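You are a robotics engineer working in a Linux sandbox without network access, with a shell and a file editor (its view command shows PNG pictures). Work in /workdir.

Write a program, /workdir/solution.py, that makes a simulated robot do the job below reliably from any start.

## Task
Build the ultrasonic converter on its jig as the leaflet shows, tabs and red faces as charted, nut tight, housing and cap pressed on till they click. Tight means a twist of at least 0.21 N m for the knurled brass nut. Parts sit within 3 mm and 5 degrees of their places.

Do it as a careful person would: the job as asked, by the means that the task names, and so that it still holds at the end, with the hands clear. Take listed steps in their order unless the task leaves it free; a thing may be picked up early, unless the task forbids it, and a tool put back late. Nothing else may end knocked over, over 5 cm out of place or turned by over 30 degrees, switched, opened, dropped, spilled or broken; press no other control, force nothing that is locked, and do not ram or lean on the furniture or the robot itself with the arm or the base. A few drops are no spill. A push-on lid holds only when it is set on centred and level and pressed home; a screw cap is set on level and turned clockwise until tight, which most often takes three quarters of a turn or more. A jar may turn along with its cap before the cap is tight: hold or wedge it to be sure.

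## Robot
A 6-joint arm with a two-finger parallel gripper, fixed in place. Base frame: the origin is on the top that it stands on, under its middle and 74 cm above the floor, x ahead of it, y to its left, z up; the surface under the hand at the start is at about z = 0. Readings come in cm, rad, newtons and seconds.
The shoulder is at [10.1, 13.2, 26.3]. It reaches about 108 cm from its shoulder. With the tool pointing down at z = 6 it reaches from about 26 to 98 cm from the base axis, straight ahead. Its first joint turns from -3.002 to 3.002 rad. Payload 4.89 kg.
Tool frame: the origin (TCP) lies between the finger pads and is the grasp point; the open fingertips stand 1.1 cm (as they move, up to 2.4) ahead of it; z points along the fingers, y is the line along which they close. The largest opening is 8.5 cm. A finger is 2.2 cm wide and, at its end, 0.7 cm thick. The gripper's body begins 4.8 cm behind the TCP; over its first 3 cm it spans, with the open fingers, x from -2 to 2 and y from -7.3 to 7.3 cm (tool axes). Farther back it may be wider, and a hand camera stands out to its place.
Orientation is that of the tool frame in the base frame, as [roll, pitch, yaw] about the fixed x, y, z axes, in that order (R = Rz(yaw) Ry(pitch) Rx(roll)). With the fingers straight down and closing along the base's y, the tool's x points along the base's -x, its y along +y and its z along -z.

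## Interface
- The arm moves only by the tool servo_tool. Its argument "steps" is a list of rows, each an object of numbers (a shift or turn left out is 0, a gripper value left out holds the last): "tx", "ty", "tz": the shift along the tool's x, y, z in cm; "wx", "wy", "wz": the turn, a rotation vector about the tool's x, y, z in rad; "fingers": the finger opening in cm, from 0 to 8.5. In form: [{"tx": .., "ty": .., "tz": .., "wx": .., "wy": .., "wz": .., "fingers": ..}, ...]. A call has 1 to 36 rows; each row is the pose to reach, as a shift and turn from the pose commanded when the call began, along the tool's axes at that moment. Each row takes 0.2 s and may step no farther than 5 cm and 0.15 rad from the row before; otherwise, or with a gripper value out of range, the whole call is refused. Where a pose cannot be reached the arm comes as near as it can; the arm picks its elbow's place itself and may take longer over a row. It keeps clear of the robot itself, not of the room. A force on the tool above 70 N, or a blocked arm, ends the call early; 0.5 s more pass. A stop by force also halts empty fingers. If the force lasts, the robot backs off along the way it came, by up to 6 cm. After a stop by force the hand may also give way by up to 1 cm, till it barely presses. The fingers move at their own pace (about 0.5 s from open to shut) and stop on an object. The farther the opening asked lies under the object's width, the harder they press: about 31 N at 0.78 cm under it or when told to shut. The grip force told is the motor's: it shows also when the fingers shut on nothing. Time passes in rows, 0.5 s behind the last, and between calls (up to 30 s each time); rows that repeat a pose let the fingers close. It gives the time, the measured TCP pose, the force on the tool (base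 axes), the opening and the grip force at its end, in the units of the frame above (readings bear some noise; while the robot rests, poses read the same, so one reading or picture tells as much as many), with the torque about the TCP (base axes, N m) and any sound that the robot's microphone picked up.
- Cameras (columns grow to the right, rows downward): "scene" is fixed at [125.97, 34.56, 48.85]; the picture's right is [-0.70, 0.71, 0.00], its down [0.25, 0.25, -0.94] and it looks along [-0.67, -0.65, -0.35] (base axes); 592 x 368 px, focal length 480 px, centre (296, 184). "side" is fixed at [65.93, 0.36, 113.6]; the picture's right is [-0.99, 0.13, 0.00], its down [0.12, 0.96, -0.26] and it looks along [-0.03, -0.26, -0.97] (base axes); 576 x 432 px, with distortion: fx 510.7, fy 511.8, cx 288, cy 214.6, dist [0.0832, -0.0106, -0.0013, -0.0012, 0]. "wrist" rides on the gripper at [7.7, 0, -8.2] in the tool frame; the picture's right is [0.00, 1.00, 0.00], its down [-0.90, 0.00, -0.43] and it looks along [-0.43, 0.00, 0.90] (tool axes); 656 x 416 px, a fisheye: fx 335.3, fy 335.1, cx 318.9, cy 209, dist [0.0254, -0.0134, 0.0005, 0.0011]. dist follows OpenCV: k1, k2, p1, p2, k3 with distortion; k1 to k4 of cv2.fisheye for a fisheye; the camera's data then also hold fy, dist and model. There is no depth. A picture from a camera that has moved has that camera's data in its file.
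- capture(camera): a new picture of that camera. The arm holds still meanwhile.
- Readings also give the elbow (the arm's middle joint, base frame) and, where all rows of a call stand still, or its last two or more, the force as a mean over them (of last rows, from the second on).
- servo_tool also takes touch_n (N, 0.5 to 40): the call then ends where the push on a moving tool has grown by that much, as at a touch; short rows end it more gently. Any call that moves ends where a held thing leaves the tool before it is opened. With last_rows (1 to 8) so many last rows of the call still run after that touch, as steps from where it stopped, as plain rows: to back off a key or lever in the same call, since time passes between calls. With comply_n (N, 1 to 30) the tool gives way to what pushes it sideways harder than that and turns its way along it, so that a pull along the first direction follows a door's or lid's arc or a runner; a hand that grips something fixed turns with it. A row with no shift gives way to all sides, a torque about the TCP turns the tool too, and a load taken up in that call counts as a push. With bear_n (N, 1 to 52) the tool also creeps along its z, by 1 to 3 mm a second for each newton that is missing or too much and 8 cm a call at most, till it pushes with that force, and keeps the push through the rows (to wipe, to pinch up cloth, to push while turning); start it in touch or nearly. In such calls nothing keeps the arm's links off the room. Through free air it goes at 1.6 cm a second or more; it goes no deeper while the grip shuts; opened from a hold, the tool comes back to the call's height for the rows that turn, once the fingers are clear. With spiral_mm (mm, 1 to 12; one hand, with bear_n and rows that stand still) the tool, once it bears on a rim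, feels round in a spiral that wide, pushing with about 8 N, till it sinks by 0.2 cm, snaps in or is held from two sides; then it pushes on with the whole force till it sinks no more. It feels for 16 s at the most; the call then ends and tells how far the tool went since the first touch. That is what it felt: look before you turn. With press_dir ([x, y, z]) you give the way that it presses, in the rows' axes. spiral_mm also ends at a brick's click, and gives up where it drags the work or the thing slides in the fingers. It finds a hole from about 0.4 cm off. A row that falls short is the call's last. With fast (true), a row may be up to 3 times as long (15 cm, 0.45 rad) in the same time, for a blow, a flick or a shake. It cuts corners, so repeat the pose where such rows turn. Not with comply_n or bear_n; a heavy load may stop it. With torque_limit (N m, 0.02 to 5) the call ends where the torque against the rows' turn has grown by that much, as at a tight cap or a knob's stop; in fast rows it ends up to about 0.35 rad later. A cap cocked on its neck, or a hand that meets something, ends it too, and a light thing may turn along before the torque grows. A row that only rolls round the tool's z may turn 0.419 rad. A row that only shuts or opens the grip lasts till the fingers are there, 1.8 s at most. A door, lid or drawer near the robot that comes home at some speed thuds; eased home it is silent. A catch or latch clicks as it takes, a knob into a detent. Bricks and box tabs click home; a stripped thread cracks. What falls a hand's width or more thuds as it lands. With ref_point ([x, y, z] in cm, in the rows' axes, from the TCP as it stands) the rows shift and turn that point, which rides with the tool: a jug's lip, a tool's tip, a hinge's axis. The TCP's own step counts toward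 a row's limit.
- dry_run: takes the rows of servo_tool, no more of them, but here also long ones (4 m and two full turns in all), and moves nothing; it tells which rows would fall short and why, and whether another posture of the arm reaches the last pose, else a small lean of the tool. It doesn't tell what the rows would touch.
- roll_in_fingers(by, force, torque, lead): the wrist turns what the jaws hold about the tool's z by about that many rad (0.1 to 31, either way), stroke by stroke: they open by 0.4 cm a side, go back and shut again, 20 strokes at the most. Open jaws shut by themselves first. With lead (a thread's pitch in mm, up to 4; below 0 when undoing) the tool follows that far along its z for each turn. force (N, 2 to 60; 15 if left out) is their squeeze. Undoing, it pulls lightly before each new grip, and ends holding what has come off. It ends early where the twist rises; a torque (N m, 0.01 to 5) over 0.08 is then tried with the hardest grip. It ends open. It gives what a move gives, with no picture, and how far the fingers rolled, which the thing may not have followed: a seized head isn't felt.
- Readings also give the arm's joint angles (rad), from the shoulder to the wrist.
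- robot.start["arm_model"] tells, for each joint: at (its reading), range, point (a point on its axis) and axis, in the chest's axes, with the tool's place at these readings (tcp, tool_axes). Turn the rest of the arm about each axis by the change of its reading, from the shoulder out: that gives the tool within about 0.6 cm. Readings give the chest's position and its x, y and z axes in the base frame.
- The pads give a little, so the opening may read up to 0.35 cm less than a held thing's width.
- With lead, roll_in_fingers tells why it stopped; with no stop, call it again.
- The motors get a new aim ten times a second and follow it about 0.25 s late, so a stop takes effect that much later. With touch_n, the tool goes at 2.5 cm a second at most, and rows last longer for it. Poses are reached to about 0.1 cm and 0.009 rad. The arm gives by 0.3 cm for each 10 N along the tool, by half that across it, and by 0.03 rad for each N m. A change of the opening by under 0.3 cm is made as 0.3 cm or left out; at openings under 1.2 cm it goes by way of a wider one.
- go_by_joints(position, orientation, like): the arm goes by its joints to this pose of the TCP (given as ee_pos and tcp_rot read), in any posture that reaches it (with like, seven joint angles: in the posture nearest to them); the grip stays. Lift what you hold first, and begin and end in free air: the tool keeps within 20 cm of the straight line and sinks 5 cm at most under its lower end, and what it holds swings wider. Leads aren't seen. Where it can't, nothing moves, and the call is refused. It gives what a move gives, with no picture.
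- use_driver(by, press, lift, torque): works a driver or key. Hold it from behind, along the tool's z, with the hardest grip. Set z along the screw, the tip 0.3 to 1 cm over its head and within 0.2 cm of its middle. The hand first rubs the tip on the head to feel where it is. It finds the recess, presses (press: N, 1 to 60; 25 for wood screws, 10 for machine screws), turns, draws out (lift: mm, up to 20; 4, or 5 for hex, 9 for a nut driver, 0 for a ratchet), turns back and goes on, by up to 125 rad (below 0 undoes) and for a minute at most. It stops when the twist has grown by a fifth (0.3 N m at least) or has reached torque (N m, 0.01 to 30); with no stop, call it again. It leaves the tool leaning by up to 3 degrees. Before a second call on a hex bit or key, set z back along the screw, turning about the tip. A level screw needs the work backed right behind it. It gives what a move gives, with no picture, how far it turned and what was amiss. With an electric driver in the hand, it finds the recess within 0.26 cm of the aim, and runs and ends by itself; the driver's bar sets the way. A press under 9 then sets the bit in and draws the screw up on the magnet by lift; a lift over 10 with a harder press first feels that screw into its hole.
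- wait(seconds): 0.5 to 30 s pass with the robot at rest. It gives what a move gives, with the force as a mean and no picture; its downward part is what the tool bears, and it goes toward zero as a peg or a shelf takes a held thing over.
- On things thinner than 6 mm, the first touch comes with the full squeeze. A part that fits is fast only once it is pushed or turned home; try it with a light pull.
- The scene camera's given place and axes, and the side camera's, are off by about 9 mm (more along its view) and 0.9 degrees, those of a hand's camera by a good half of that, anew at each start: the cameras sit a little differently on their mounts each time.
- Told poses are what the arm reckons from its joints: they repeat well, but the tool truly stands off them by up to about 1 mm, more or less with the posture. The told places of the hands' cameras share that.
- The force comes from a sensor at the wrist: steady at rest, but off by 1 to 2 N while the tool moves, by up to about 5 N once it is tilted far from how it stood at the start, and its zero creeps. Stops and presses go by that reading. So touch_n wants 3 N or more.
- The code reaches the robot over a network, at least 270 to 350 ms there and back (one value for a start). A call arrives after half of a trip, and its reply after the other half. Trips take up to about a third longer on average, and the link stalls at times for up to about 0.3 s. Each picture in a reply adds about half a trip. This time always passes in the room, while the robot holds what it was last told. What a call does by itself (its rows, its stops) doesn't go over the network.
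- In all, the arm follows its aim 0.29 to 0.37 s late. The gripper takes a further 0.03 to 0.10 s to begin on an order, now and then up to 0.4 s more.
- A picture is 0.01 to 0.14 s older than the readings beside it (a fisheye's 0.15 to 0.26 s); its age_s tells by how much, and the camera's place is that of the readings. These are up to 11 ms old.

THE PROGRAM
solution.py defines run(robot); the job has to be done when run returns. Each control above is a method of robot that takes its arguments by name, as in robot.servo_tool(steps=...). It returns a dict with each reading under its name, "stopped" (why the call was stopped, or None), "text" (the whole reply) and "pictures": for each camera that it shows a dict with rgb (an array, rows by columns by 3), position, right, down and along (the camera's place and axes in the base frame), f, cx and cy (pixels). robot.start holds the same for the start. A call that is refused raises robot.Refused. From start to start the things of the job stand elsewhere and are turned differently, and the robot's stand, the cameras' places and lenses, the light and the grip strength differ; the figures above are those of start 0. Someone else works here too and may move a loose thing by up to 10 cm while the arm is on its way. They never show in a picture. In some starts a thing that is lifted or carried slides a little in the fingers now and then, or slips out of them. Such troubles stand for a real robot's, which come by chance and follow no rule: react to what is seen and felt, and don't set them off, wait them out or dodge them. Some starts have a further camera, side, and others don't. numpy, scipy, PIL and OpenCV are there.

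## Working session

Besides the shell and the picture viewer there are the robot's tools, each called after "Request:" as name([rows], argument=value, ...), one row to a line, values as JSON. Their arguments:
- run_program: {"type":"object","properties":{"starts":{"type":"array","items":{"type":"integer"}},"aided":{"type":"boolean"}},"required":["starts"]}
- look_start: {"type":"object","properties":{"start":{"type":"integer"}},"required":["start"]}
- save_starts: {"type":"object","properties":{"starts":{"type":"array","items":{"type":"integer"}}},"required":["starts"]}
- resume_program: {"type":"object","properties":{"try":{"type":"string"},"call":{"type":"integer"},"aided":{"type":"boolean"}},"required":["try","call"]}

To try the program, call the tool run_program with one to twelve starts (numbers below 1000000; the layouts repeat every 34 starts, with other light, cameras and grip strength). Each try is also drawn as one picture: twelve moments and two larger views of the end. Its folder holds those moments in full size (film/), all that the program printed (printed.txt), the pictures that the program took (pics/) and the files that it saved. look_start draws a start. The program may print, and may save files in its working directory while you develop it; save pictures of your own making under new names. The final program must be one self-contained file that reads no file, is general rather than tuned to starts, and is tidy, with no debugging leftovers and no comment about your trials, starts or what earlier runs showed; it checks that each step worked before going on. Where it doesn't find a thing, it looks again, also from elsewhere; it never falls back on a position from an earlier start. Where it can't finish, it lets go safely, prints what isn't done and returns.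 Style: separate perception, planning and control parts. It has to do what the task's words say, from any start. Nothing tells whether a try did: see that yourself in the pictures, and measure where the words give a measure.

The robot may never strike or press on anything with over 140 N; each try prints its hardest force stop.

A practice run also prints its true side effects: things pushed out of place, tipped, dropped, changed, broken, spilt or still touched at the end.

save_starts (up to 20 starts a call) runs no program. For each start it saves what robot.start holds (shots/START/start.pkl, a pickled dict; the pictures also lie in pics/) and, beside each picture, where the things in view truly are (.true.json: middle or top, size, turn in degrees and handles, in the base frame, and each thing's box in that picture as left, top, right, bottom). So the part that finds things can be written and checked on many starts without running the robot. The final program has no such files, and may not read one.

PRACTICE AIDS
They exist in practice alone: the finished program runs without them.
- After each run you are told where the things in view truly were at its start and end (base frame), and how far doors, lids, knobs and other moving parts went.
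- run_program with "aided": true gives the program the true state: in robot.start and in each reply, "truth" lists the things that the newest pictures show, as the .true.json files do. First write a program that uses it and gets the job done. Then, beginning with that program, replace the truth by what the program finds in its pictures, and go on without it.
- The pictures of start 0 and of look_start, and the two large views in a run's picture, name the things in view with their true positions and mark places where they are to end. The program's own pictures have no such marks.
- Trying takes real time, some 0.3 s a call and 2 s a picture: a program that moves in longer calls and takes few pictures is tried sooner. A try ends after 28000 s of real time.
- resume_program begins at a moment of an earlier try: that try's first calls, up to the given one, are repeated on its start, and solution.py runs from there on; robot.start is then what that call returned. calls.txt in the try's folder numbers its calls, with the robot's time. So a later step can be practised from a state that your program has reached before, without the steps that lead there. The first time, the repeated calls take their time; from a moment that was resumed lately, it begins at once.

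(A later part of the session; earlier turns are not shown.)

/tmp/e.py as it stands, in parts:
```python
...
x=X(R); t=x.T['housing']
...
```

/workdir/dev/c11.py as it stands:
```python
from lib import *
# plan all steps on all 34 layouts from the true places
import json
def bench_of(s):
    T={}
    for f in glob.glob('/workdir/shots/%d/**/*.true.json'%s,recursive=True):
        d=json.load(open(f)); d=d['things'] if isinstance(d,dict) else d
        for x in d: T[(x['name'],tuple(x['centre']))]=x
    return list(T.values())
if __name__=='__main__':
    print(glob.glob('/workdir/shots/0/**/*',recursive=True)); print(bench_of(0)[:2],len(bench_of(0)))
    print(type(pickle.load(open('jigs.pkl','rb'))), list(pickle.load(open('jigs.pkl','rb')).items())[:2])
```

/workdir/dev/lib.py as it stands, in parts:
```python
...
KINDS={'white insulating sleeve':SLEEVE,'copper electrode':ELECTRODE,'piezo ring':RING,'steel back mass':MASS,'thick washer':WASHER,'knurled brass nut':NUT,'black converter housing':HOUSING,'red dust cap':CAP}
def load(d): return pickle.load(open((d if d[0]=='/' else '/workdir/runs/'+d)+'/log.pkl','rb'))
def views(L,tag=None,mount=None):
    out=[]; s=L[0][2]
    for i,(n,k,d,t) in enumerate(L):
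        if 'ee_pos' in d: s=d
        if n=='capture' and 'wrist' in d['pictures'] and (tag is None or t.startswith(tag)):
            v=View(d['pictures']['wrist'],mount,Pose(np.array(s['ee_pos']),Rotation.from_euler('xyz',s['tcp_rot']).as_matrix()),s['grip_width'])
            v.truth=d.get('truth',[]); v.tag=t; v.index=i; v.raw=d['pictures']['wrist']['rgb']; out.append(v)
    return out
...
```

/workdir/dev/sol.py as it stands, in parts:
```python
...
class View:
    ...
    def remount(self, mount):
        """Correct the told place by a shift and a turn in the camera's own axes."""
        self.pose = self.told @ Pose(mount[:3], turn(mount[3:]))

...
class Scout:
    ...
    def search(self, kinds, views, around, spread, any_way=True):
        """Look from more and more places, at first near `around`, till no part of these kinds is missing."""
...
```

```bash
cd /workdir; cat dev/src/f_parts.py dev/src/g_bench.py
```

```text
# ----------------------------------------------------------------------------
# Perception: the parts
# ----------------------------------------------------------------------------

def shiny(test):
    """A metal's colour, or the glare that may hide it."""
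    return lambda c: np.maximum(test(c), 0.5 * ramp(c[..., 0], 170, 200) * ramp(c[..., 1], 150, 180))


COLOURS = {SLEEVE: is_white, ELECTRODE: shiny(is_copper), RING: is_white, MASS: is_neutral,
           WASHER: is_neutral, NUT: shiny(is_brass), HOUSING: is_black, CAP: is_red}


def tab_outline(eye=None):
    reach, side, height = TAB
    path = [(ELECTRODE.radius, 0.05), (reach - 0.05, 0.05), (reach - 0.05, height - 0.05)]
    edges = [_stroke((a[0], y, a[1]), (b[0], y, b[1]), 4) for a, b in zip(path, path[1:]) for y in (side, -side)]
    return np.vstack(edges + [_stroke((x, -side, z), (x, side, z), 4) for x, z in path[1:]])


def part_outline(kind, eye, tab=True):
    """A part's edges in its own frame, as an eye at this place sees them."""
    half = kind.height / 2
    ends = (half, -half) if kind.height > 0.5 else (np.copysign(half, eye[2]),)
    edges = [_circle(kind.radius, z, int(14 + 12 * kind.radius)) for z in ends]
    edges += [_circle(kind.bore, z, int(10 + 12 * kind.bore)) for z in ends if z < 0 or not kind.closed]
    if kind is RING:
        edges += [_circle(radius, half, int(10 + 12 * radius)) for radius in RING_FACE]
    if kind.height > 1:
        edges.append(_flanks(kind.radius, -half, half, eye, int(2.5 * kind.height)))
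    if kind is HOUSING:
        radius, length = CONNECTOR
        edges += [_circle(radius, half + length, 12), _flanks(radius, half + 0.2, half + length, eye, 5)]
    edges = np.vstack(edges)
    if kind is ELECTRODE and tab:
        edges = np.vstack([edges[edges[:, 0] < kind.radius - 0.08], tab_outline()])
    points = edges[:, :3]
    hidden = Cylinder(Pose(np.zeros(3)), kind.radius, half).hides(eye, points, -0.02)
    at_near_end = points + (eye - points) * ((np.copysign(half, eye[2]) - points[:, 2]) / (eye[2] - points[:, 2]))[:, None]
    through_bore = np.maximum(np.hypot(*points.T[:2]) - 0.15, np.hypot(*at_near_end.T[:2])) < kind.bore - 0.12
    return edges[~hidden | (through_bore & (not kind.closed))]


def part_patches(kind, eye):
    """Points on the part's skin that face the eye, each lot with the colour that it should have."""
    half, up = kind.height / 2, np.copysign(1, eye[2])
    around = heading(np.linspace(0, 2 * np.pi, 14, endpoint=False))
    inner = 0 if kind.closed else kind.bore
    points = [(inner + f * (kind.radius - inner)) * around + up * half * UP for f in (0.35, 0.65)]
    normals = [np.tile(up * UP, (28, 1))]
    if kind.height > 1:
        points += [kind.radius * around + f * half * UP for f in (-0.7, -0.25, 0.25, 0.7)]
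        normals += [around] * 4
    points, normals = np.vstack(points), np.vstack(normals)
    patches = [(points[(unit(eye - points) * normals).sum(1) > 0.4], is_red if kind is RING and up > 0 else COLOURS[kind])]
    if kind is HOUSING:
        pin = grid([-0.2, 0.2], [-0.2, 0.2], half + np.array([0.7, 1.0]))
        body = Cylinder(Pose(np.zeros(3)), kind.radius, half)
        patches.append((pin[~body.hides(eye, pin, 0.1)], is_neutral))
    return patches


def colour_match(views, thing, others=(), ground=None):
    """How well the pictures show the thing's colours at its place, and the ground's round it (0 to 1)."""
    matches = [[0.5], [0.5], [0.5]]
    for view in views:
        eye = thing.pose.into(view.pose.p)
        patches = dict(enumerate(part_patches(thing.kind, eye)))
        if ground is not None:
            patches[2] = (part_fringe(thing.kind, eye), ground)
        for index, (local, test) in patches.items():
            points = thing.pose.out(local)
            points = points[view.shows(points) & in_sight(view.pose.p, points, others)]
            if len(points):
                matches[index].extend(test(view.colours(points)))
    skin, pin, fringe = map(np.mean, matches)
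    return float(skin * (0.5 + 0.5 * pin if thing.kind is HOUSING else 1) * (1 if ground is None else 0.2 + 0.8 * fringe))


def part_fringe(kind, eye):
    """Points that show just outside a part's round body."""
    gap = 0.012 * np.linalg.norm(eye) + 0.1
    half = kind.height / 2
    points = np.vstack([_circle(kind.radius + gap, z, 16)[:, :3] for z in (-half, 0, half)])
    return points[~Cylinder(Pose(np.zeros(3)), kind.radius, half).hides(eye, eye + 2 * (points - eye), gap / 2)]


def ground_under(bench, thing):
    return is_bench if bench.levels(thing.pose.p) == [0.0] else is_neutral


def attitudes(kind, any_way):
    """The ways a part may rest: as it is laid out, or after a fall."""
    ways = [turn(np.pi / 2 * heading(a)) for a in np.arange(0, np.pi if kind.height > 2 else 2 * np.pi, np.pi / 14)]
    flat = [np.eye(3), FLIPPED] if kind is RING or (any_way and not kind.two_way) else [np.eye(3)]
    if not any_way:
        return ways if kind is HOUSING else flat
    leaning = [turn(0.45 * heading(a)) @ axes for a in np.arange(8) * np.pi / 4 for axes in flat]
    return flat + (leaning if kind.height < kind.radius * 1.2 else []) + (ways if kind.height > 1 else [])


def _window(image, corner, size):
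    return image[corner[1]:corner[1] + size, corner[0]:corner[0] + size]


def open_ground(view, solids):
    """The pixels that show free room just over the bench."""
    height, width = view.image.shape[:2]
    columns, rows = np.arange(4, width, 8), np.arange(4, height, 8)
    points = view.on_level(grid(columns, rows, 0)[:, :2], 1.5)
    free = view.shows(points) & in_sight(view.pose.p, points, solids) & view.is_near(points)
    return cv2.resize(free.reshape(len(rows), -1).astype(np.float32), (width, height))


def spot_parts(view, kind, ways, free):
    """The places in one picture that look most like a part, as rough things."""
    tile, pad = 40, 160
    tests = [is_red, is_white] if kind is RING else [COLOURS[kind]]
    colours = {test: np.pad(test(view.image) * free, pad) for test in tests}
    edges = np.pad(view.edge_maps, ((0, 0), (pad, pad), (pad, pad)))
    peaks = []
    for corner in grid(*[np.arange(0, size, tile) for size in free.shape[::-1]], 0)[:, :2].astype(int):
        if max(_window(image, corner + pad - 8, tile + 16).sum() for image in colours.values()) < 25:
            continue
        middle = corner + tile // 2
        for axes in ways:
            level = (0.0 if kind is HOUSING else 1.0) - Thing(kind, Pose(np.zeros(3), axes)).foot
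            pose = Pose(view.on_level(middle, level), axes)
            eye = pose.into(view.pose.p)

            def corners(local):
                return np.clip(np.rint(view.project(pose.out(local)) - middle), -pad, pad - tile).astype(int) + corner + pad

            skin, test = part_patches(kind, eye)[0]
            score = sum(_window(colours[test], at, tile) for at in corners(skin)) / (len(skin) + 1)
            if np.max(score) < 0.45:
                continue
            rim = part_outline(kind, eye, tab=False)
            along = view.project(pose.out(rim[:, :3] + 0.01 * rim[:, 3:])) - view.project(pose.out(rim[:, :3]))
            across = np.rint(np.arctan2(along[:, 1], along[:, 0]) * 8 / np.pi + 4).astype(int) % 8
            score *= sum(_window(edges[k], at, tile) for k, at in zip(across, corners(rim[:, :3]))) / len(rim)
            best = corner + np.unravel_index(score.argmax(), score.shape)[::-1]
            peaks.append((score.max(), Thing(kind, Pose(view.on_level(best, level), axes))))
    return _distinct([thing for score, thing in sorted(peaks, key=lambda p: -p[0]) if score > 0.1])[:12]


def _distinct(things):
    """Of things in one place, the first few that differ in attitude or height."""
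    kept = []
    for thing in things:
        near = [t for t in kept if level_gap(t.pose.p, thing.pose.p) < thing.kind.radius]
        if len(near) < 3 and all(t.pose.axis @ thing.pose.axis < 0.8 or abs(t.foot - thing.foot) > 0.5 for t in near):
            kept.append(thing)
    return kept


def turn_to_tab(views, pose, others=(), yaws=np.radians(np.arange(0, 360, 4))):
    """An electrode's pose, turned about its axis to where the pictures show its tab."""
    rim = tab_outline()
    skin = np.vstack([grid([2.05, 2.2], [-0.3, 0, 0.3], 0.05), grid([2.35], [-0.3, 0, 0.3], [0.4, 0.8])])
    scores = []
    for yaw in yaws:
        turned = pose @ Pose.level(np.zeros(3), yaw)
        score = 0.0
        for view in views:
            probe = Probe(view, lambda eye: rim, turned, 1, others)
            points = turned.out(skin)
            score += (probe.nearest_edges(1)[1].sum() / len(rim)
                      + (is_copper(view.colours(points)) * view.shows(points)).mean())
        scores.append(score)
    return pose @ Pose.level(np.zeros(3), yaws[int(np.argmax(scores))])


@dataclass
class Sighting:
    thing: Thing
    score: float


def best_views(views, point, others, count=4):
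    """The nearest views that show a point."""
    views = [view for view in views
             if view.shows(point, 1.0) and view.is_near(point) and in_sight(view.pose.p, point, others)]
    return sorted(views, key=lambda view: np.linalg.norm(view.pose.p - point))[:count]


def fit_part(views, thing, spread, others=(), ground=None, reaches=(3, 2, 1.5), axes=np.eye(3), tab=False):
    """Refine a part's pose; the score tells how well edges and colours bear it out."""
    if not views:
        return Sighting(thing, 0.0)
    fit = fit_edges(views, partial(part_outline, thing.kind, tab=tab), thing.pose, spread, reaches, others, axes)
    thing = thing.at(fit.pose)
    return Sighting(thing, fit.support * colour_match(views, thing, others, ground))


def settle(views, thing, bench, any_way):
    """Fit a part that rests somewhere: level, unless it clearly leans."""
    others = bench.fixtures()
    views, ground = best_views(views, thing.pose.p + UP, others), ground_under(bench, thing)
    free = Sighting(thing, 0.0)
    if any_way:
        free = fit_part(views, thing, (1, 1, 0.3, 0.2, 0.2, 0.2), others, ground, (4, 3, 2, 1.5))
    even = levelled(free.thing, bench)
    level = fit_part(views, even, (1, 1, 1e-3, 1e-3, 1e-3, 0.2), others, ground, (4, 2.5, 1.5))
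    return level if level.score > 0.9 * free.score else free


def levelled(thing, bench):
    """The nearest pose in which the thing stands or lies squarely on the ground."""
    axis = unit(thing.pose.axis * ([1, 1, 0] if thing.lying else UP))
    swing = np.cross(thing.pose.axis, axis)
    even = thing.at(Pose(thing.pose.p, turn(unit(swing) * np.arcsin(np.linalg.norm(swing))) @ thing.pose.R))
    level = min(bench.levels(thing.pose.p), key=lambda z: abs(z - even.foot))
    return even.at(even.pose.shifted((level - even.foot) * UP))


def find_parts(fresh, views, kind, bench, any_way=False, count=1):
    """Sightings of a kind of part in the fresh views, where no other is known to be; the likeliest first."""
    others = bench.fixtures()
    levels = (0.0, BOARD[2], PEG_LEVEL) if any_way else (PEG_LEVEL if kind in ON_PEGS else 0.0,)
    roughs = []
    for view in fresh:
        for spot in spot_parts(view, kind, attitudes(kind, any_way), open_ground(view, others)):
            for level in levels:
                place = view.on_level(view.project(spot.pose.p), spot.pose.p[2] - spot.foot + level)
                rough = spot.at(Pose(place, spot.pose.R))
                if not bench.is_taken(rough) and min(abs(level - z) for z in bench.levels(place)) < 0.3:
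                    roughs += [rough] + [rough.at(rough.pose @ Pose(np.zeros(3), FLIPPED))] * (kind.closed and spot.lying)
    roughs.sort(key=lambda t: -colour_match(best_views(views, t.pose.p + UP, others), t, others, ground_under(bench, t)))
    found = [settle(views, rough, bench, any_way) for rough in _distinct(roughs)[:2 * count + 4 + 6 * any_way]]
    return sorted((s for s in found if not bench.is_taken(s.thing)), key=lambda s: -s.score)


def with_tab(views, thing, others, known=False):
    """The thing turned as the pictures show its tab, if it has one."""
    if thing.kind is not ELECTRODE:
        return thing
    views = best_views(views, thing.pose.p + UP, others)
    turned = thing if known else thing.at(turn_to_tab(views, thing.pose, others))
    return fit_part(views, turned, (0.05, 0.05, 1e-3, 1e-3, 1e-3, 0.2), others, axes=turned.pose.R, tab=True).thing


def confirm(view, thing, bench):
    """Find a known part again in a close view."""
    others = bench.fixtures()
    moved = thing.at(slide(view, partial(part_outline, thing.kind, tab=False), thing.pose, 8, others=others))
    swing = 0.1 if thing.lying else 1e-3
    found = fit_part([view], moved, (0.5, 0.5, 1e-3, 1e-3, 1e-3, swing), others)
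    return Sighting(with_tab([view], found.thing, others, known=True), found.score)


def fit_held(view, thing):
    """Where a held thing is now; it may have slid in the fingers since it was taken."""
    outline, axes = partial(part_outline, thing.kind), view.hand.R
    kept = fit_edges([view], outline, thing.pose, (0.15, 0.1, 0.03, 0.01, 0.02, 0.1), (5, 3, 2, 1.5), axes=axes)
    sunk = slide(view, outline, thing.pose, 22, np.array([UP, axes[:, 1]]))
    slid = fit_edges([view], outline, sunk, (0.15, 0.1, 0.4, 0.02, 0.15, 0.15), (6, 4, 3, 2, 1.5), axes=axes)
    moved = np.linalg.norm(kept.pose.p - thing.pose.p) > 0.25 or slid.support > kept.support + 0.1
    return (slid if moved else kept), kept, slid


def fit_on_bolt(view, thing, others, loose=0.02):
    """Fit a part that is on the bolt; `loose` tells how far its height may be off."""
    fit = fit_edges([view], partial(part_outline, thing.kind), thing.pose,
                    (0.08, 0.08, loose, loose / 6, loose / 6, 0.1), (4, 3, 2, 1.5), others)
    return Sighting(thing.at(fit.pose), fit.support)


def find_seat(view, bench, held, step):
    """The jig's frame as this view has it, shifted to the middle of what the held part must go over."""
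    hiding = [solid for thing in bench.built + [held] for solid in thing.solids()]
    jig = fit_edges([view], jig_outline, bench.jig, (0.2, 0.2, 0.1, 0.002, 0.002, 0.01), (3, 2, 1.5), hiding).pose
    guides = [thing for thing in bench.built if thing.kind is {ELECTRODE: SLEEVE, RING: SLEEVE, CAP: HOUSING}.get(step.kind)]
    for guide in guides:
        hiding = [solid for thing in bench.built + [held] if thing is not guide for solid in thing.solids()]
        centred = guide.at(Pose(np.r_[jig.p[:2], jig.p[2] + guide.pose.p[2]], jig.R))
        found = fit_on_bolt(view, centred, hiding + [jig_solids(jig)[-1]] * (guide.kind is SLEEVE))
        if found.score > 0.3:
            return jig.shifted(np.clip(found.thing.pose.p - centred.pose.p, -0.12, 0.12) * [1, 1, 0])
    return jig


# ----------------------------------------------------------------------------
# Perception: the boards, the leaflet and the chart
# ----------------------------------------------------------------------------

CELL = 0.5
BENCH_X, BENCH_Y = np.arange(-66, 66, CELL), np.arange(-42, 42, CELL)


def _match_plan(views, jig, solids, level, patches, yaws):
    """Lay a pattern of (points, colour test) on the bench as seen from above.

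    Gives the best score for each cell of the plan, and the pose that goes with it."""
    cells = jig.out(grid(BENCH_X, BENCH_Y, level))
    seen = np.array([view.shows(cells) & in_sight(view.pose.p, cells, solids) for view in views])
    colours = np.array([view.colours(cells) for view in views])
    plans = [((test(colours) * seen).sum(0) + 0.1) / (seen.sum(0) + 0.2) for _, test in patches]
    plans = [plan.reshape(len(BENCH_Y), -1).astype(np.float32) for plan in plans]
    scores = []
    for yaw in yaws:
        score = 0.0
        for plan, (points, _) in zip(plans, patches):
            kernel = np.zeros((101, 101), np.float32)
            columns, rows = np.rint(points @ turn(yaw * UP).T / CELL + 50).astype(int).T[:2]
            np.add.at(kernel, (rows, columns), 1 / len(points) / len(patches))
            score = score + cv2.filter2D(plan, -1, kernel, borderType=cv2.BORDER_CONSTANT)
        scores.append(score.ravel())
    return cells * [1, 1, 0], np.max(scores, 0), jig.yaw + yaws[np.argmax(scores, 0)]


def _best_places(cells, scores, yaws, least, apart, count=2):
    places = []
    while len(places) < count and scores.max() > least:
        best = scores.argmax()
        places.append(Pose.level(cells[best], yaws[best]))
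        scores = scores * (np.linalg.norm(cells - cells[best], axis=1) > apart)
    return places


def board_outline(eye):
    return _rectangle(-np.array(BOARD[:2]), BOARD[:2], BOARD[2], 14)


def card_outline(eye):
    width, height, lean = CARD
    rise = np.array([0, np.tan(lean), 1]) * height / 2
    feet = np.array([[-width, 0, 0], [width, 0, 0]])
    return np.vstack([_stroke(*feet, 40)] + [_stroke(foot, foot + rise, 16) for foot in feet])


def find_cards(views, jig):
    """The leaflet and the chart, by the line where paper meets the bench."""
    width, along = CARD[0], np.linspace(-CARD[0] + 1, CARD[0] - 1, 30)
    patches = [(grid(along, [0.3, 0.7], 0), is_white), (grid(along, [-0.8, -1.4], 0), lambda c: 1 - is_white(c)),
               (grid([-width - 1.6, -width - 1, width + 1, width + 1.6], [0, 0.5], 0), is_bench)]
    match = _match_plan(views, jig, jig_solids(jig) + STAND, 0.5, patches, np.radians(np.arange(-40, 41, 2)))
    return [fit_edges(views, card_outline, pose, (2, 2, 1e-3, 1e-3, 1e-3, 0.1), (8, 5, 3, 2), STAND).pose
            for pose in _best_places(*match, 0.7, 38)]


def find_boards(views, bench):
    """The two peg boards: dark oblongs with the bench all round them."""
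    x, y, z = BOARD
    patches = [(_rectangle((0.6 - x, 0.6 - y), (x - 0.6, y - 0.6), 0, 14)[:, :3], is_dark),
               (_rectangle((-x - 1, -y - 1), (x + 1, y + 1), 0, 14)[:, :3], lambda c: 1 - is_dark(c))]
    solids = bench.fixtures()
    match = _match_plan(views, bench.jig, solids, z, patches, np.radians(np.arange(0, 180, 3)))
    return [fit_edges(views, board_outline, pose, (1, 1, 1e-3, 1e-3, 1e-3, 0.1), (5, 3, 2), solids).pose
            for pose in _best_places(*match, 0.75, 2 * y)]


def least_seen(views, bench, around, spread, tried):
    """The middle of the patch of bench that the views have shown worst; nearer to `around` counts more."""
    solids = bench.fixtures() + [Cylinder.between(Pose(SHOULDER * [1, 1, 0]), 9, 10, 36)]
    cells = bench.jig.out(grid(np.arange(-56, 57, 2), np.arange(-28, 23, 2), 1.5))
    cells = cells[np.min([solid.distance(cells) for solid in solids], 0) > 0.5]
    seen = sum(view.shows(cells, 1.0) * in_sight(view.pose.p, cells, solids, 1.0)
               * ramp(np.linalg.norm(cells - view.pose.p, axis=1), 58, 38) for view in views)
    need = 0.15 ** seen / (1 + (np.linalg.norm(cells - around, axis=1) / spread) ** 3)
    gain = np.exp(-((cells[:, None] - cells[None]) ** 2).sum(-1) / 120) @ need
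    for point in tried:
        gain *= 1 - 0.9 * np.exp(-((cells - point) ** 2).sum(-1) / 60)
    return cells[np.argmax(gain * np.sqrt(need))]
```

```bash
cd /workdir; cat dev/dev_wrap.py dev/lib.py dev/c12.py dev/c13.py
```

```text
# ---- dev harness
import pickle, traceback, time as _time
np.set_printoptions(precision=2,suppress=True,linewidth=200)
class Rec:
    def __init__(s,robot):
        s.r=robot; s.start=robot.start; s.Refused=robot.Refused; s.log=[('start',{},dict(robot.start),'')]; s.tag=''
    def __getattr__(s,name):
        f=getattr(s.r,name)
        def call(**kw):
            r=f(**kw); d=dict(r)
            if name!='capture': d.pop('truth',None)
            s.log.append((name,kw,d,s.tag)); return r
        return call
    def save(s): pickle.dump(s.log,open('log.pkl','wb'))
from sol import *
import pickle,time,glob,os,sys
np.set_printoptions(precision=2,suppress=True,linewidth=200)
KINDS={'white insulating sleeve':SLEEVE,'copper electrode':ELECTRODE,'piezo ring':RING,'steel back mass':MASS,'thick washer':WASHER,'knurled brass nut':NUT,'black converter housing':HOUSING,'red dust cap':CAP}
def load(d): return pickle.load(open((d if d[0]=='/' else '/workdir/runs/'+d)+'/log.pkl','rb'))
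def views(L,tag=None,mount=None):
    out=[]; s=L[0][2]
    for i,(n,k,d,t) in enumerate(L):
        if 'ee_pos' in d: s=d
        if n=='capture' and 'wrist' in d['pictures'] and (tag is None or t.startswith(tag)):
            v=View(d['pictures']['wrist'],mount,Pose(np.array(s['ee_pos']),Rotation.from_euler('xyz',s['tcp_rot']).as_matrix()),s['grip_width'])
            v.truth=d.get('truth',[]); v.tag=t; v.index=i; v.raw=d['pictures']['wrist']['rgb']; out.append(v)
    return out
def canvas(v,sc=1): return cv2.resize(np.clip(v.image,0,255).astype(np.uint8),None,fx=sc,fy=sc,interpolation=cv2.INTER_CUBIC)
def dots(im,v,P,sc=1,col=(255,255,0),r=10):
    for u in v.project(P): cv2.circle(im,tuple(np.round(((np.clip(u,-99,999)+.5)*sc-.5)*16).astype(int)),r,col,-1,cv2.LINE_AA,4)
    return im
def draw(im,v,outline,pose,sc=1,col=(255,255,0)):
    P=pose.out(outline(pose.into(v.pose.p))[:,:3]); return dots(im,v,P[v.shows(P)],sc,col)
def crop(im,v,p,half,sc=1):
    u=(v.project(np.array(p,float))*sc).astype(int); h=int(half*sc); im=np.pad(im,((h,h),(h,h),(0,0))); u=np.clip(u,0,[im.shape[1]-2*h,im.shape[0]-2*h]); return np.ascontiguousarray(im[u[1]:u[1]+2*h,u[0]:u[0]+2*h])
def text(im,s): cv2.putText(im,s,(3,12),0,.42,(255,255,0)); return im
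def sheet(ims,cols,out='/workdir/v/a.png'):
    h=max(i.shape[0] for i in ims); w=max(i.shape[1] for i in ims)
    ims=[np.pad(i,((0,h-i.shape[0]),(0,w-i.shape[1]),(0,0))) for i in ims]
    while len(ims)%cols: ims.append(ims[0]*0)
    cv2.imwrite(out,np.vstack([np.hstack(ims[i:i+cols]) for i in range(0,len(ims),cols)])[...,::-1])

def cached(s):
    fn='/workdir/dev/cache/%s.pkl'%s
    name='013_start%d'%s if isinstance(s,int) else s
    L=load(name); V=views(L)
    if not os.path.exists(fn):
        os.makedirs('/workdir/dev/cache',exist_ok=True)
        f=calibrate([v for v in V if v.tag=='jig'][-5:]); pickle.dump((f.pose.p,f.pose.R,f.mount),open(fn,'wb'))
    p,R,m=pickle.load(open(fn,'rb'))
    for v in V: v.remount(m)
    T={}
    for v in V:
        for x in v.truth: T[(x['name'],tuple(x['centre']))]=x
    return Pose(p,R),V,list(T.values())
STARTS=[0,1,3,4,5,6,7,8,9,10,11]
M0=np.array([0.02,-0.21,0.44,-0.011,0.006,-0.002])
def old(run):
    out=[]
    for r in pickle.load(open('/workdir/runs/%s_start0/log.pkl'%run,'rb')):
        if 'wrist' not in r['pictures']: continue
        s=r['state']; v=View(r['pictures']['wrist'],M0,Pose(np.array(s['ee_pos']),Rotation.from_euler('xyz',s['tcp_rot']).as_matrix()),s['grip_width']); v.tag=r['tag']; v.truth=r.get('truth',[]); out.append(v)
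    return out
def true_thing(x):
    K=KINDS[x['name']]; c=np.array(x['centre'],float); yaw=np.radians(x['yaw'])
    if K is HOUSING and x['tilt']==90:
        a=heading(yaw); return Thing(K,Pose(np.r_[(c-0.65*a)[:2],2.85],np.stack([-UP,np.cross(a,-UP),a],1)))
    if K is ELECTRODE: c=c-0.25*heading(yaw)
    c[2]=x['foot_top_z'][0]+K.height/2
    return Thing(K,Pose(c,turn(yaw*UP)@turn([np.radians(x['tilt']),0,0])))
from c11 import *
JG=pickle.load(open('jigs.pkl','rb'))
for s in map(int,sys.argv[1:]):
    T=bench_of(s); J=Pose.level(JG[s][1],JG[s][2]); B=Bench(J); t0=time.time()
    B.loose=[true_thing(x) for x in T if x['name'] in KINDS]
    for x in T:
        if 'board' in x['name']: B.boards.append(Pose.level([*x['centre'][:2],0],np.radians(x['yaw'])))
        if x['name'] in('leaflet','stack chart'):
            y=J.yaw+wrap(2*(np.radians(x['yaw'])-J.yaw))/2; B.cards.append(Pose.level([*x['centre'][:2],0],y)@Pose.level([0,-9.65,0]))
    out=[]
    for st in LEAFLET:
        C=[t for t in B.loose if t.kind is st.kind and t.pose.axis[2]*st.face>-0.5]
        if not C: out.append('-'); continue
        t=C[0]; o=''
        for k in range(3):
            p=next(plan_handling(B,t,st),None)
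            if p is None: o+='FAIL'; break
            o+='%d%s'%(round(np.degrees(np.arcsin(p.grasp.tool.R[2,0]))),'' if p.grasp.gape>1 else 'n')
            if p.seat is not None: B.built.append(t.at(J@p.seat)); break
            t.pose=p.parking; o+='>'
        B.loose.remove(t); out.append(o)
    print(s,len(B.cards),' '.join(out),'%.0fs'%(time.time()-t0),flush=True)
from c11 import *
import sol
JG=pickle.load(open('jigs.pkl','rb'))
def setup(s):
    T=bench_of(s); J=Pose.level(JG[s][1],JG[s][2]); B=Bench(J)
    B.loose=[true_thing(x) for x in T if x['name'] in KINDS]
    for x in T:
        if 'board' in x['name']: B.boards.append(Pose.level([*x['centre'][:2],0],np.radians(x['yaw'])))
        if x['name'] in('leaflet','stack chart'):
            y=J.yaw+wrap(2*(np.radians(x['yaw'])-J.yaw))/2; B.cards.append(Pose.level([*x['centre'][:2],0],y)@Pose.level([0,-9.65,0]))
    return J,B
if __name__=='__main__':
  for s in (4,8,19,32,33):
    J,B=setup(s); print(s,J.p,JG[s][0],[ (lambda q: None if q is None else round(arm_room(q,B.solids()),1))(joints_for(Pose(J.p+z*UP,pointing_down(0)))) for z in (10,15,20,25)], J.into(np.array([t.pose.p for t in B.loose]))[:3])
  for s in (2,3,6,11,13):
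    J,B=setup(s); t=[t for t in B.loose if t.kind is HOUSING][0]; B.loose=[t]; print(s,t.pose.p,np.degrees(bearing(t.pose.axis)).round(),[(round(np.degrees(np.arcsin(g.tool.R[2,0]))),round(np.degrees(g.slant))) for g in find_grasps(B,t,lambda g:g.gape>1)])
```

```bash
cd /workdir; cat > dev/dev_wrap.py <<'EOF'

# ---- dev harness
import pickle, traceback, time as _time, sys as _sys
np.set_printoptions(precision=2,suppress=True,linewidth=200)
class Rec:
    def __init__(s,robot):
        s.r=robot; s.start=robot.start; s.Refused=robot.Refused; s.log=[('start',{},dict(robot.start),'')]; s.states=[]
    def __getattr__(s,name):
        f=getattr(s.r,name)
        def call(**kw):
            fr=_sys._getframe(1); names=[]; step=''; B=None
            while fr:
                if fr.f_code.co_name=='run': break
                names.append(fr.f_code.co_name)
                if fr.f_code.co_name=='do': step=fr.f_locals['step'].name
                if isinstance(fr.f_locals.get('self'),Scout): B=fr.f_locals['self']
                fr=fr.f_back
            tag=step+':'+'/'.join(n for n in names[::-1] if n not in('do','follow','picture','<genexpr>','<listcomp>'))
            r=f(**kw); d=dict(r)
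            if name!='capture': d.pop('truth',None); d.pop('pictures',None)
            elif B is not None: d['state']=_freeze(B)
            s.log.append((name,kw,d,tag)); return r
        return call
    def save(s): pickle.dump(s.log,open('log.pkl','wb'))
def _plain(x):
    if isinstance(x,Kind): return ('Kind',x.name)
    if hasattr(x,'__dataclass_fields__'): return (type(x).__name__,{k:_plain(getattr(x,k)) for k in x.__dataclass_fields__})
    if isinstance(x,list): return [_plain(y) for y in x]
    return x.copy() if isinstance(x,np.ndarray) else x
def _freeze(B): return {k:_plain(v) for k,v in vars(B).items() if k not in('hand','report')}
_run=run
def run(robot):
    R=Rec(robot)
    try: _run(R)
    except BaseException: traceback.print_exc(file=_sys.stdout)
    finally: R.save()
EOF
cat > dev/mk.sh <<'EOF'
#!/bin/bash
cd /workdir/dev; cat src/*.py > sol.py; cat sol.py dev_wrap.py $@ > ../solution.py; python -c "import sol"
EOF
chmod +x dev/mk.sh; dev/mk.sh
cat >> dev/lib.py <<'EOF'

import sol as _sol
ALLK={k.name:k for k in KINDS.values()}
def thaw(x):
    if isinstance(x,tuple) and len(x)==2 and x[0]=='Kind': return ALLK[x[1]]
    if isinstance(x,tuple) and len(x)==2 and isinstance(x[1],dict):
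        C=getattr(_sol,x[0]); return C(**{k:thaw(v) for k,v in x[1].items() if k in C.__dataclass_fields__})
    if isinstance(x,list): return [thaw(y) for y in x]
    return x
def rviews(L,pat=''):
    import re
    out=[]
    for v in views(L):
        if re.search(pat,v.tag):
            st={k:thaw(x) for k,x in L[v.index][2].get('state',{}).items()}
            v.st=st; v.bench=st.get('bench'); v.grasp=st.get('grasp')
            if st.get('mount') is not None: v.remount(st['mount'])
            out.append(v)
    return out
def last(s): return os.path.basename(sorted(glob.glob('/workdir/runs/*_start%d'%s))[-1])
EOF
cat > dev/calls.py <<'EOF'
from lib import *
import re
L=load(sys.argv[1] if '_' in sys.argv[1] else last(int(sys.argv[1]))); pat=sys.argv[2] if len(sys.argv)>2 else ''
for i,(n,k,d,t) in enumerate(L):
    if re.search(pat,t):
        if n=='capture': print(i,t,'PIC'); continue
        print(i,t,n if n!='servo_tool' else len(k['steps']),{a:b for a,b in k.items() if a!='steps'} or '',d.get('time_s'),d.get('ee_pos'),'F',d.get('contact_force'),'w',d.get('grip_width'),d.get('grip_force'),(d.get('stopped') or '')[:60],d.get('heard') or '')
EOF
```

```text
(no output)
```

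Request:
run_program(starts=[0], aided=true)

```text
start 0: the program ran to its end; ended at 911 s after 342 calls; force stops 0; side effects: none; picture: runs/015_start0/film.png
truly, at the start (base frame, cm): white insulating sleeve middle [64.3, -34.5, 3.5], turned 151.0 degrees; copper electrode middle [33.6, -18.4, 2.6], turned -5.0 degrees; piezo ring middle [77.7, -35.1, 2.3], turned 151.0 degrees; copper electrode middle [33.8, -24.5, 2.6], turned -161.0 degrees; piezo ring middle [74.8, -40.3, 2.3], turned 151.0 degrees; copper electrode middle [24.0, -19.5, 2.6], turned 22.0 degrees; piezo ring middle [69.5, -37.4, 2.3], turned 151.0 degrees; copper electrode middle [24.3, -25.6, 2.6], turned 179.0 degrees; piezo ring middle [72.4, -32.2, 2.3], turned 151.0 degrees; steel back mass middle [95.1, -24.7, 1.1], turned 48.0 degrees; thick washer middle [67.2, -29.3, 2.1], turned 151.0 degrees; knurled brass nut middle [96.0, -36.0, 0.6], turned -17.0 degrees; black converter housing middle [35.6, -37.4, 2.9], turned -55.0 degrees; red dust cap middle [50.0, -8.4, 0.8], turned 18.0 degrees; electrode board middle [28.9, -22.0, 1.2], turned -173.0 degrees
truly, at the end (base frame, cm): white insulating sleeve middle [51.0, -27.5, 7.5], turned -165.0 degrees; copper electrode middle [51.3, -27.4, 8.1], turned 1.0 degrees; piezo ring middle [51.0, -27.4, 7.9], turned -134.0 degrees; copper electrode middle [51.3, -27.5, 6.6], turned -4.0 degrees; piezo ring middle [51.0, -27.4, 8.7], turned -163.0 degrees; copper electrode middle [50.8, -27.5, 7.3], turned -178.0 degrees; piezo ring middle [51.0, -27.4, 6.4], turned -133.0 degrees; copper electrode middle [50.7, -27.4, 8.8], turned 179.0 degrees; piezo ring middle [51.0, -27.4, 7.2], turned -179.0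 degrees; steel back mass middle [51.0, -27.5, 10.1], turned -144.0 degrees; thick washer middle [51.0, -27.5, 11.3], turned -179.0 degrees; knurled brass nut middle [51.0, -27.5, 12.0], turned 123.0 degrees; black converter housing middle [51.0, -27.5, 10.0], turned 165.0 degrees; red dust cap middle [51.0, -27.5, 14.8], turned 50.0 degrees; ring board middle [71.0, -34.8, 1.2], turned 151.0 degrees; electrode board middle [28.9, -22.0, 1.2], turned -173.0 degrees
sleeve: on
electrode 1: on
ring 1: on
electrode 2: on
ring 2: on
electrode 3: on
ring 3: on
electrode 4: on
ring 4: on
back mass: on
washer: on
nut: on
housing: on
cap: on
```

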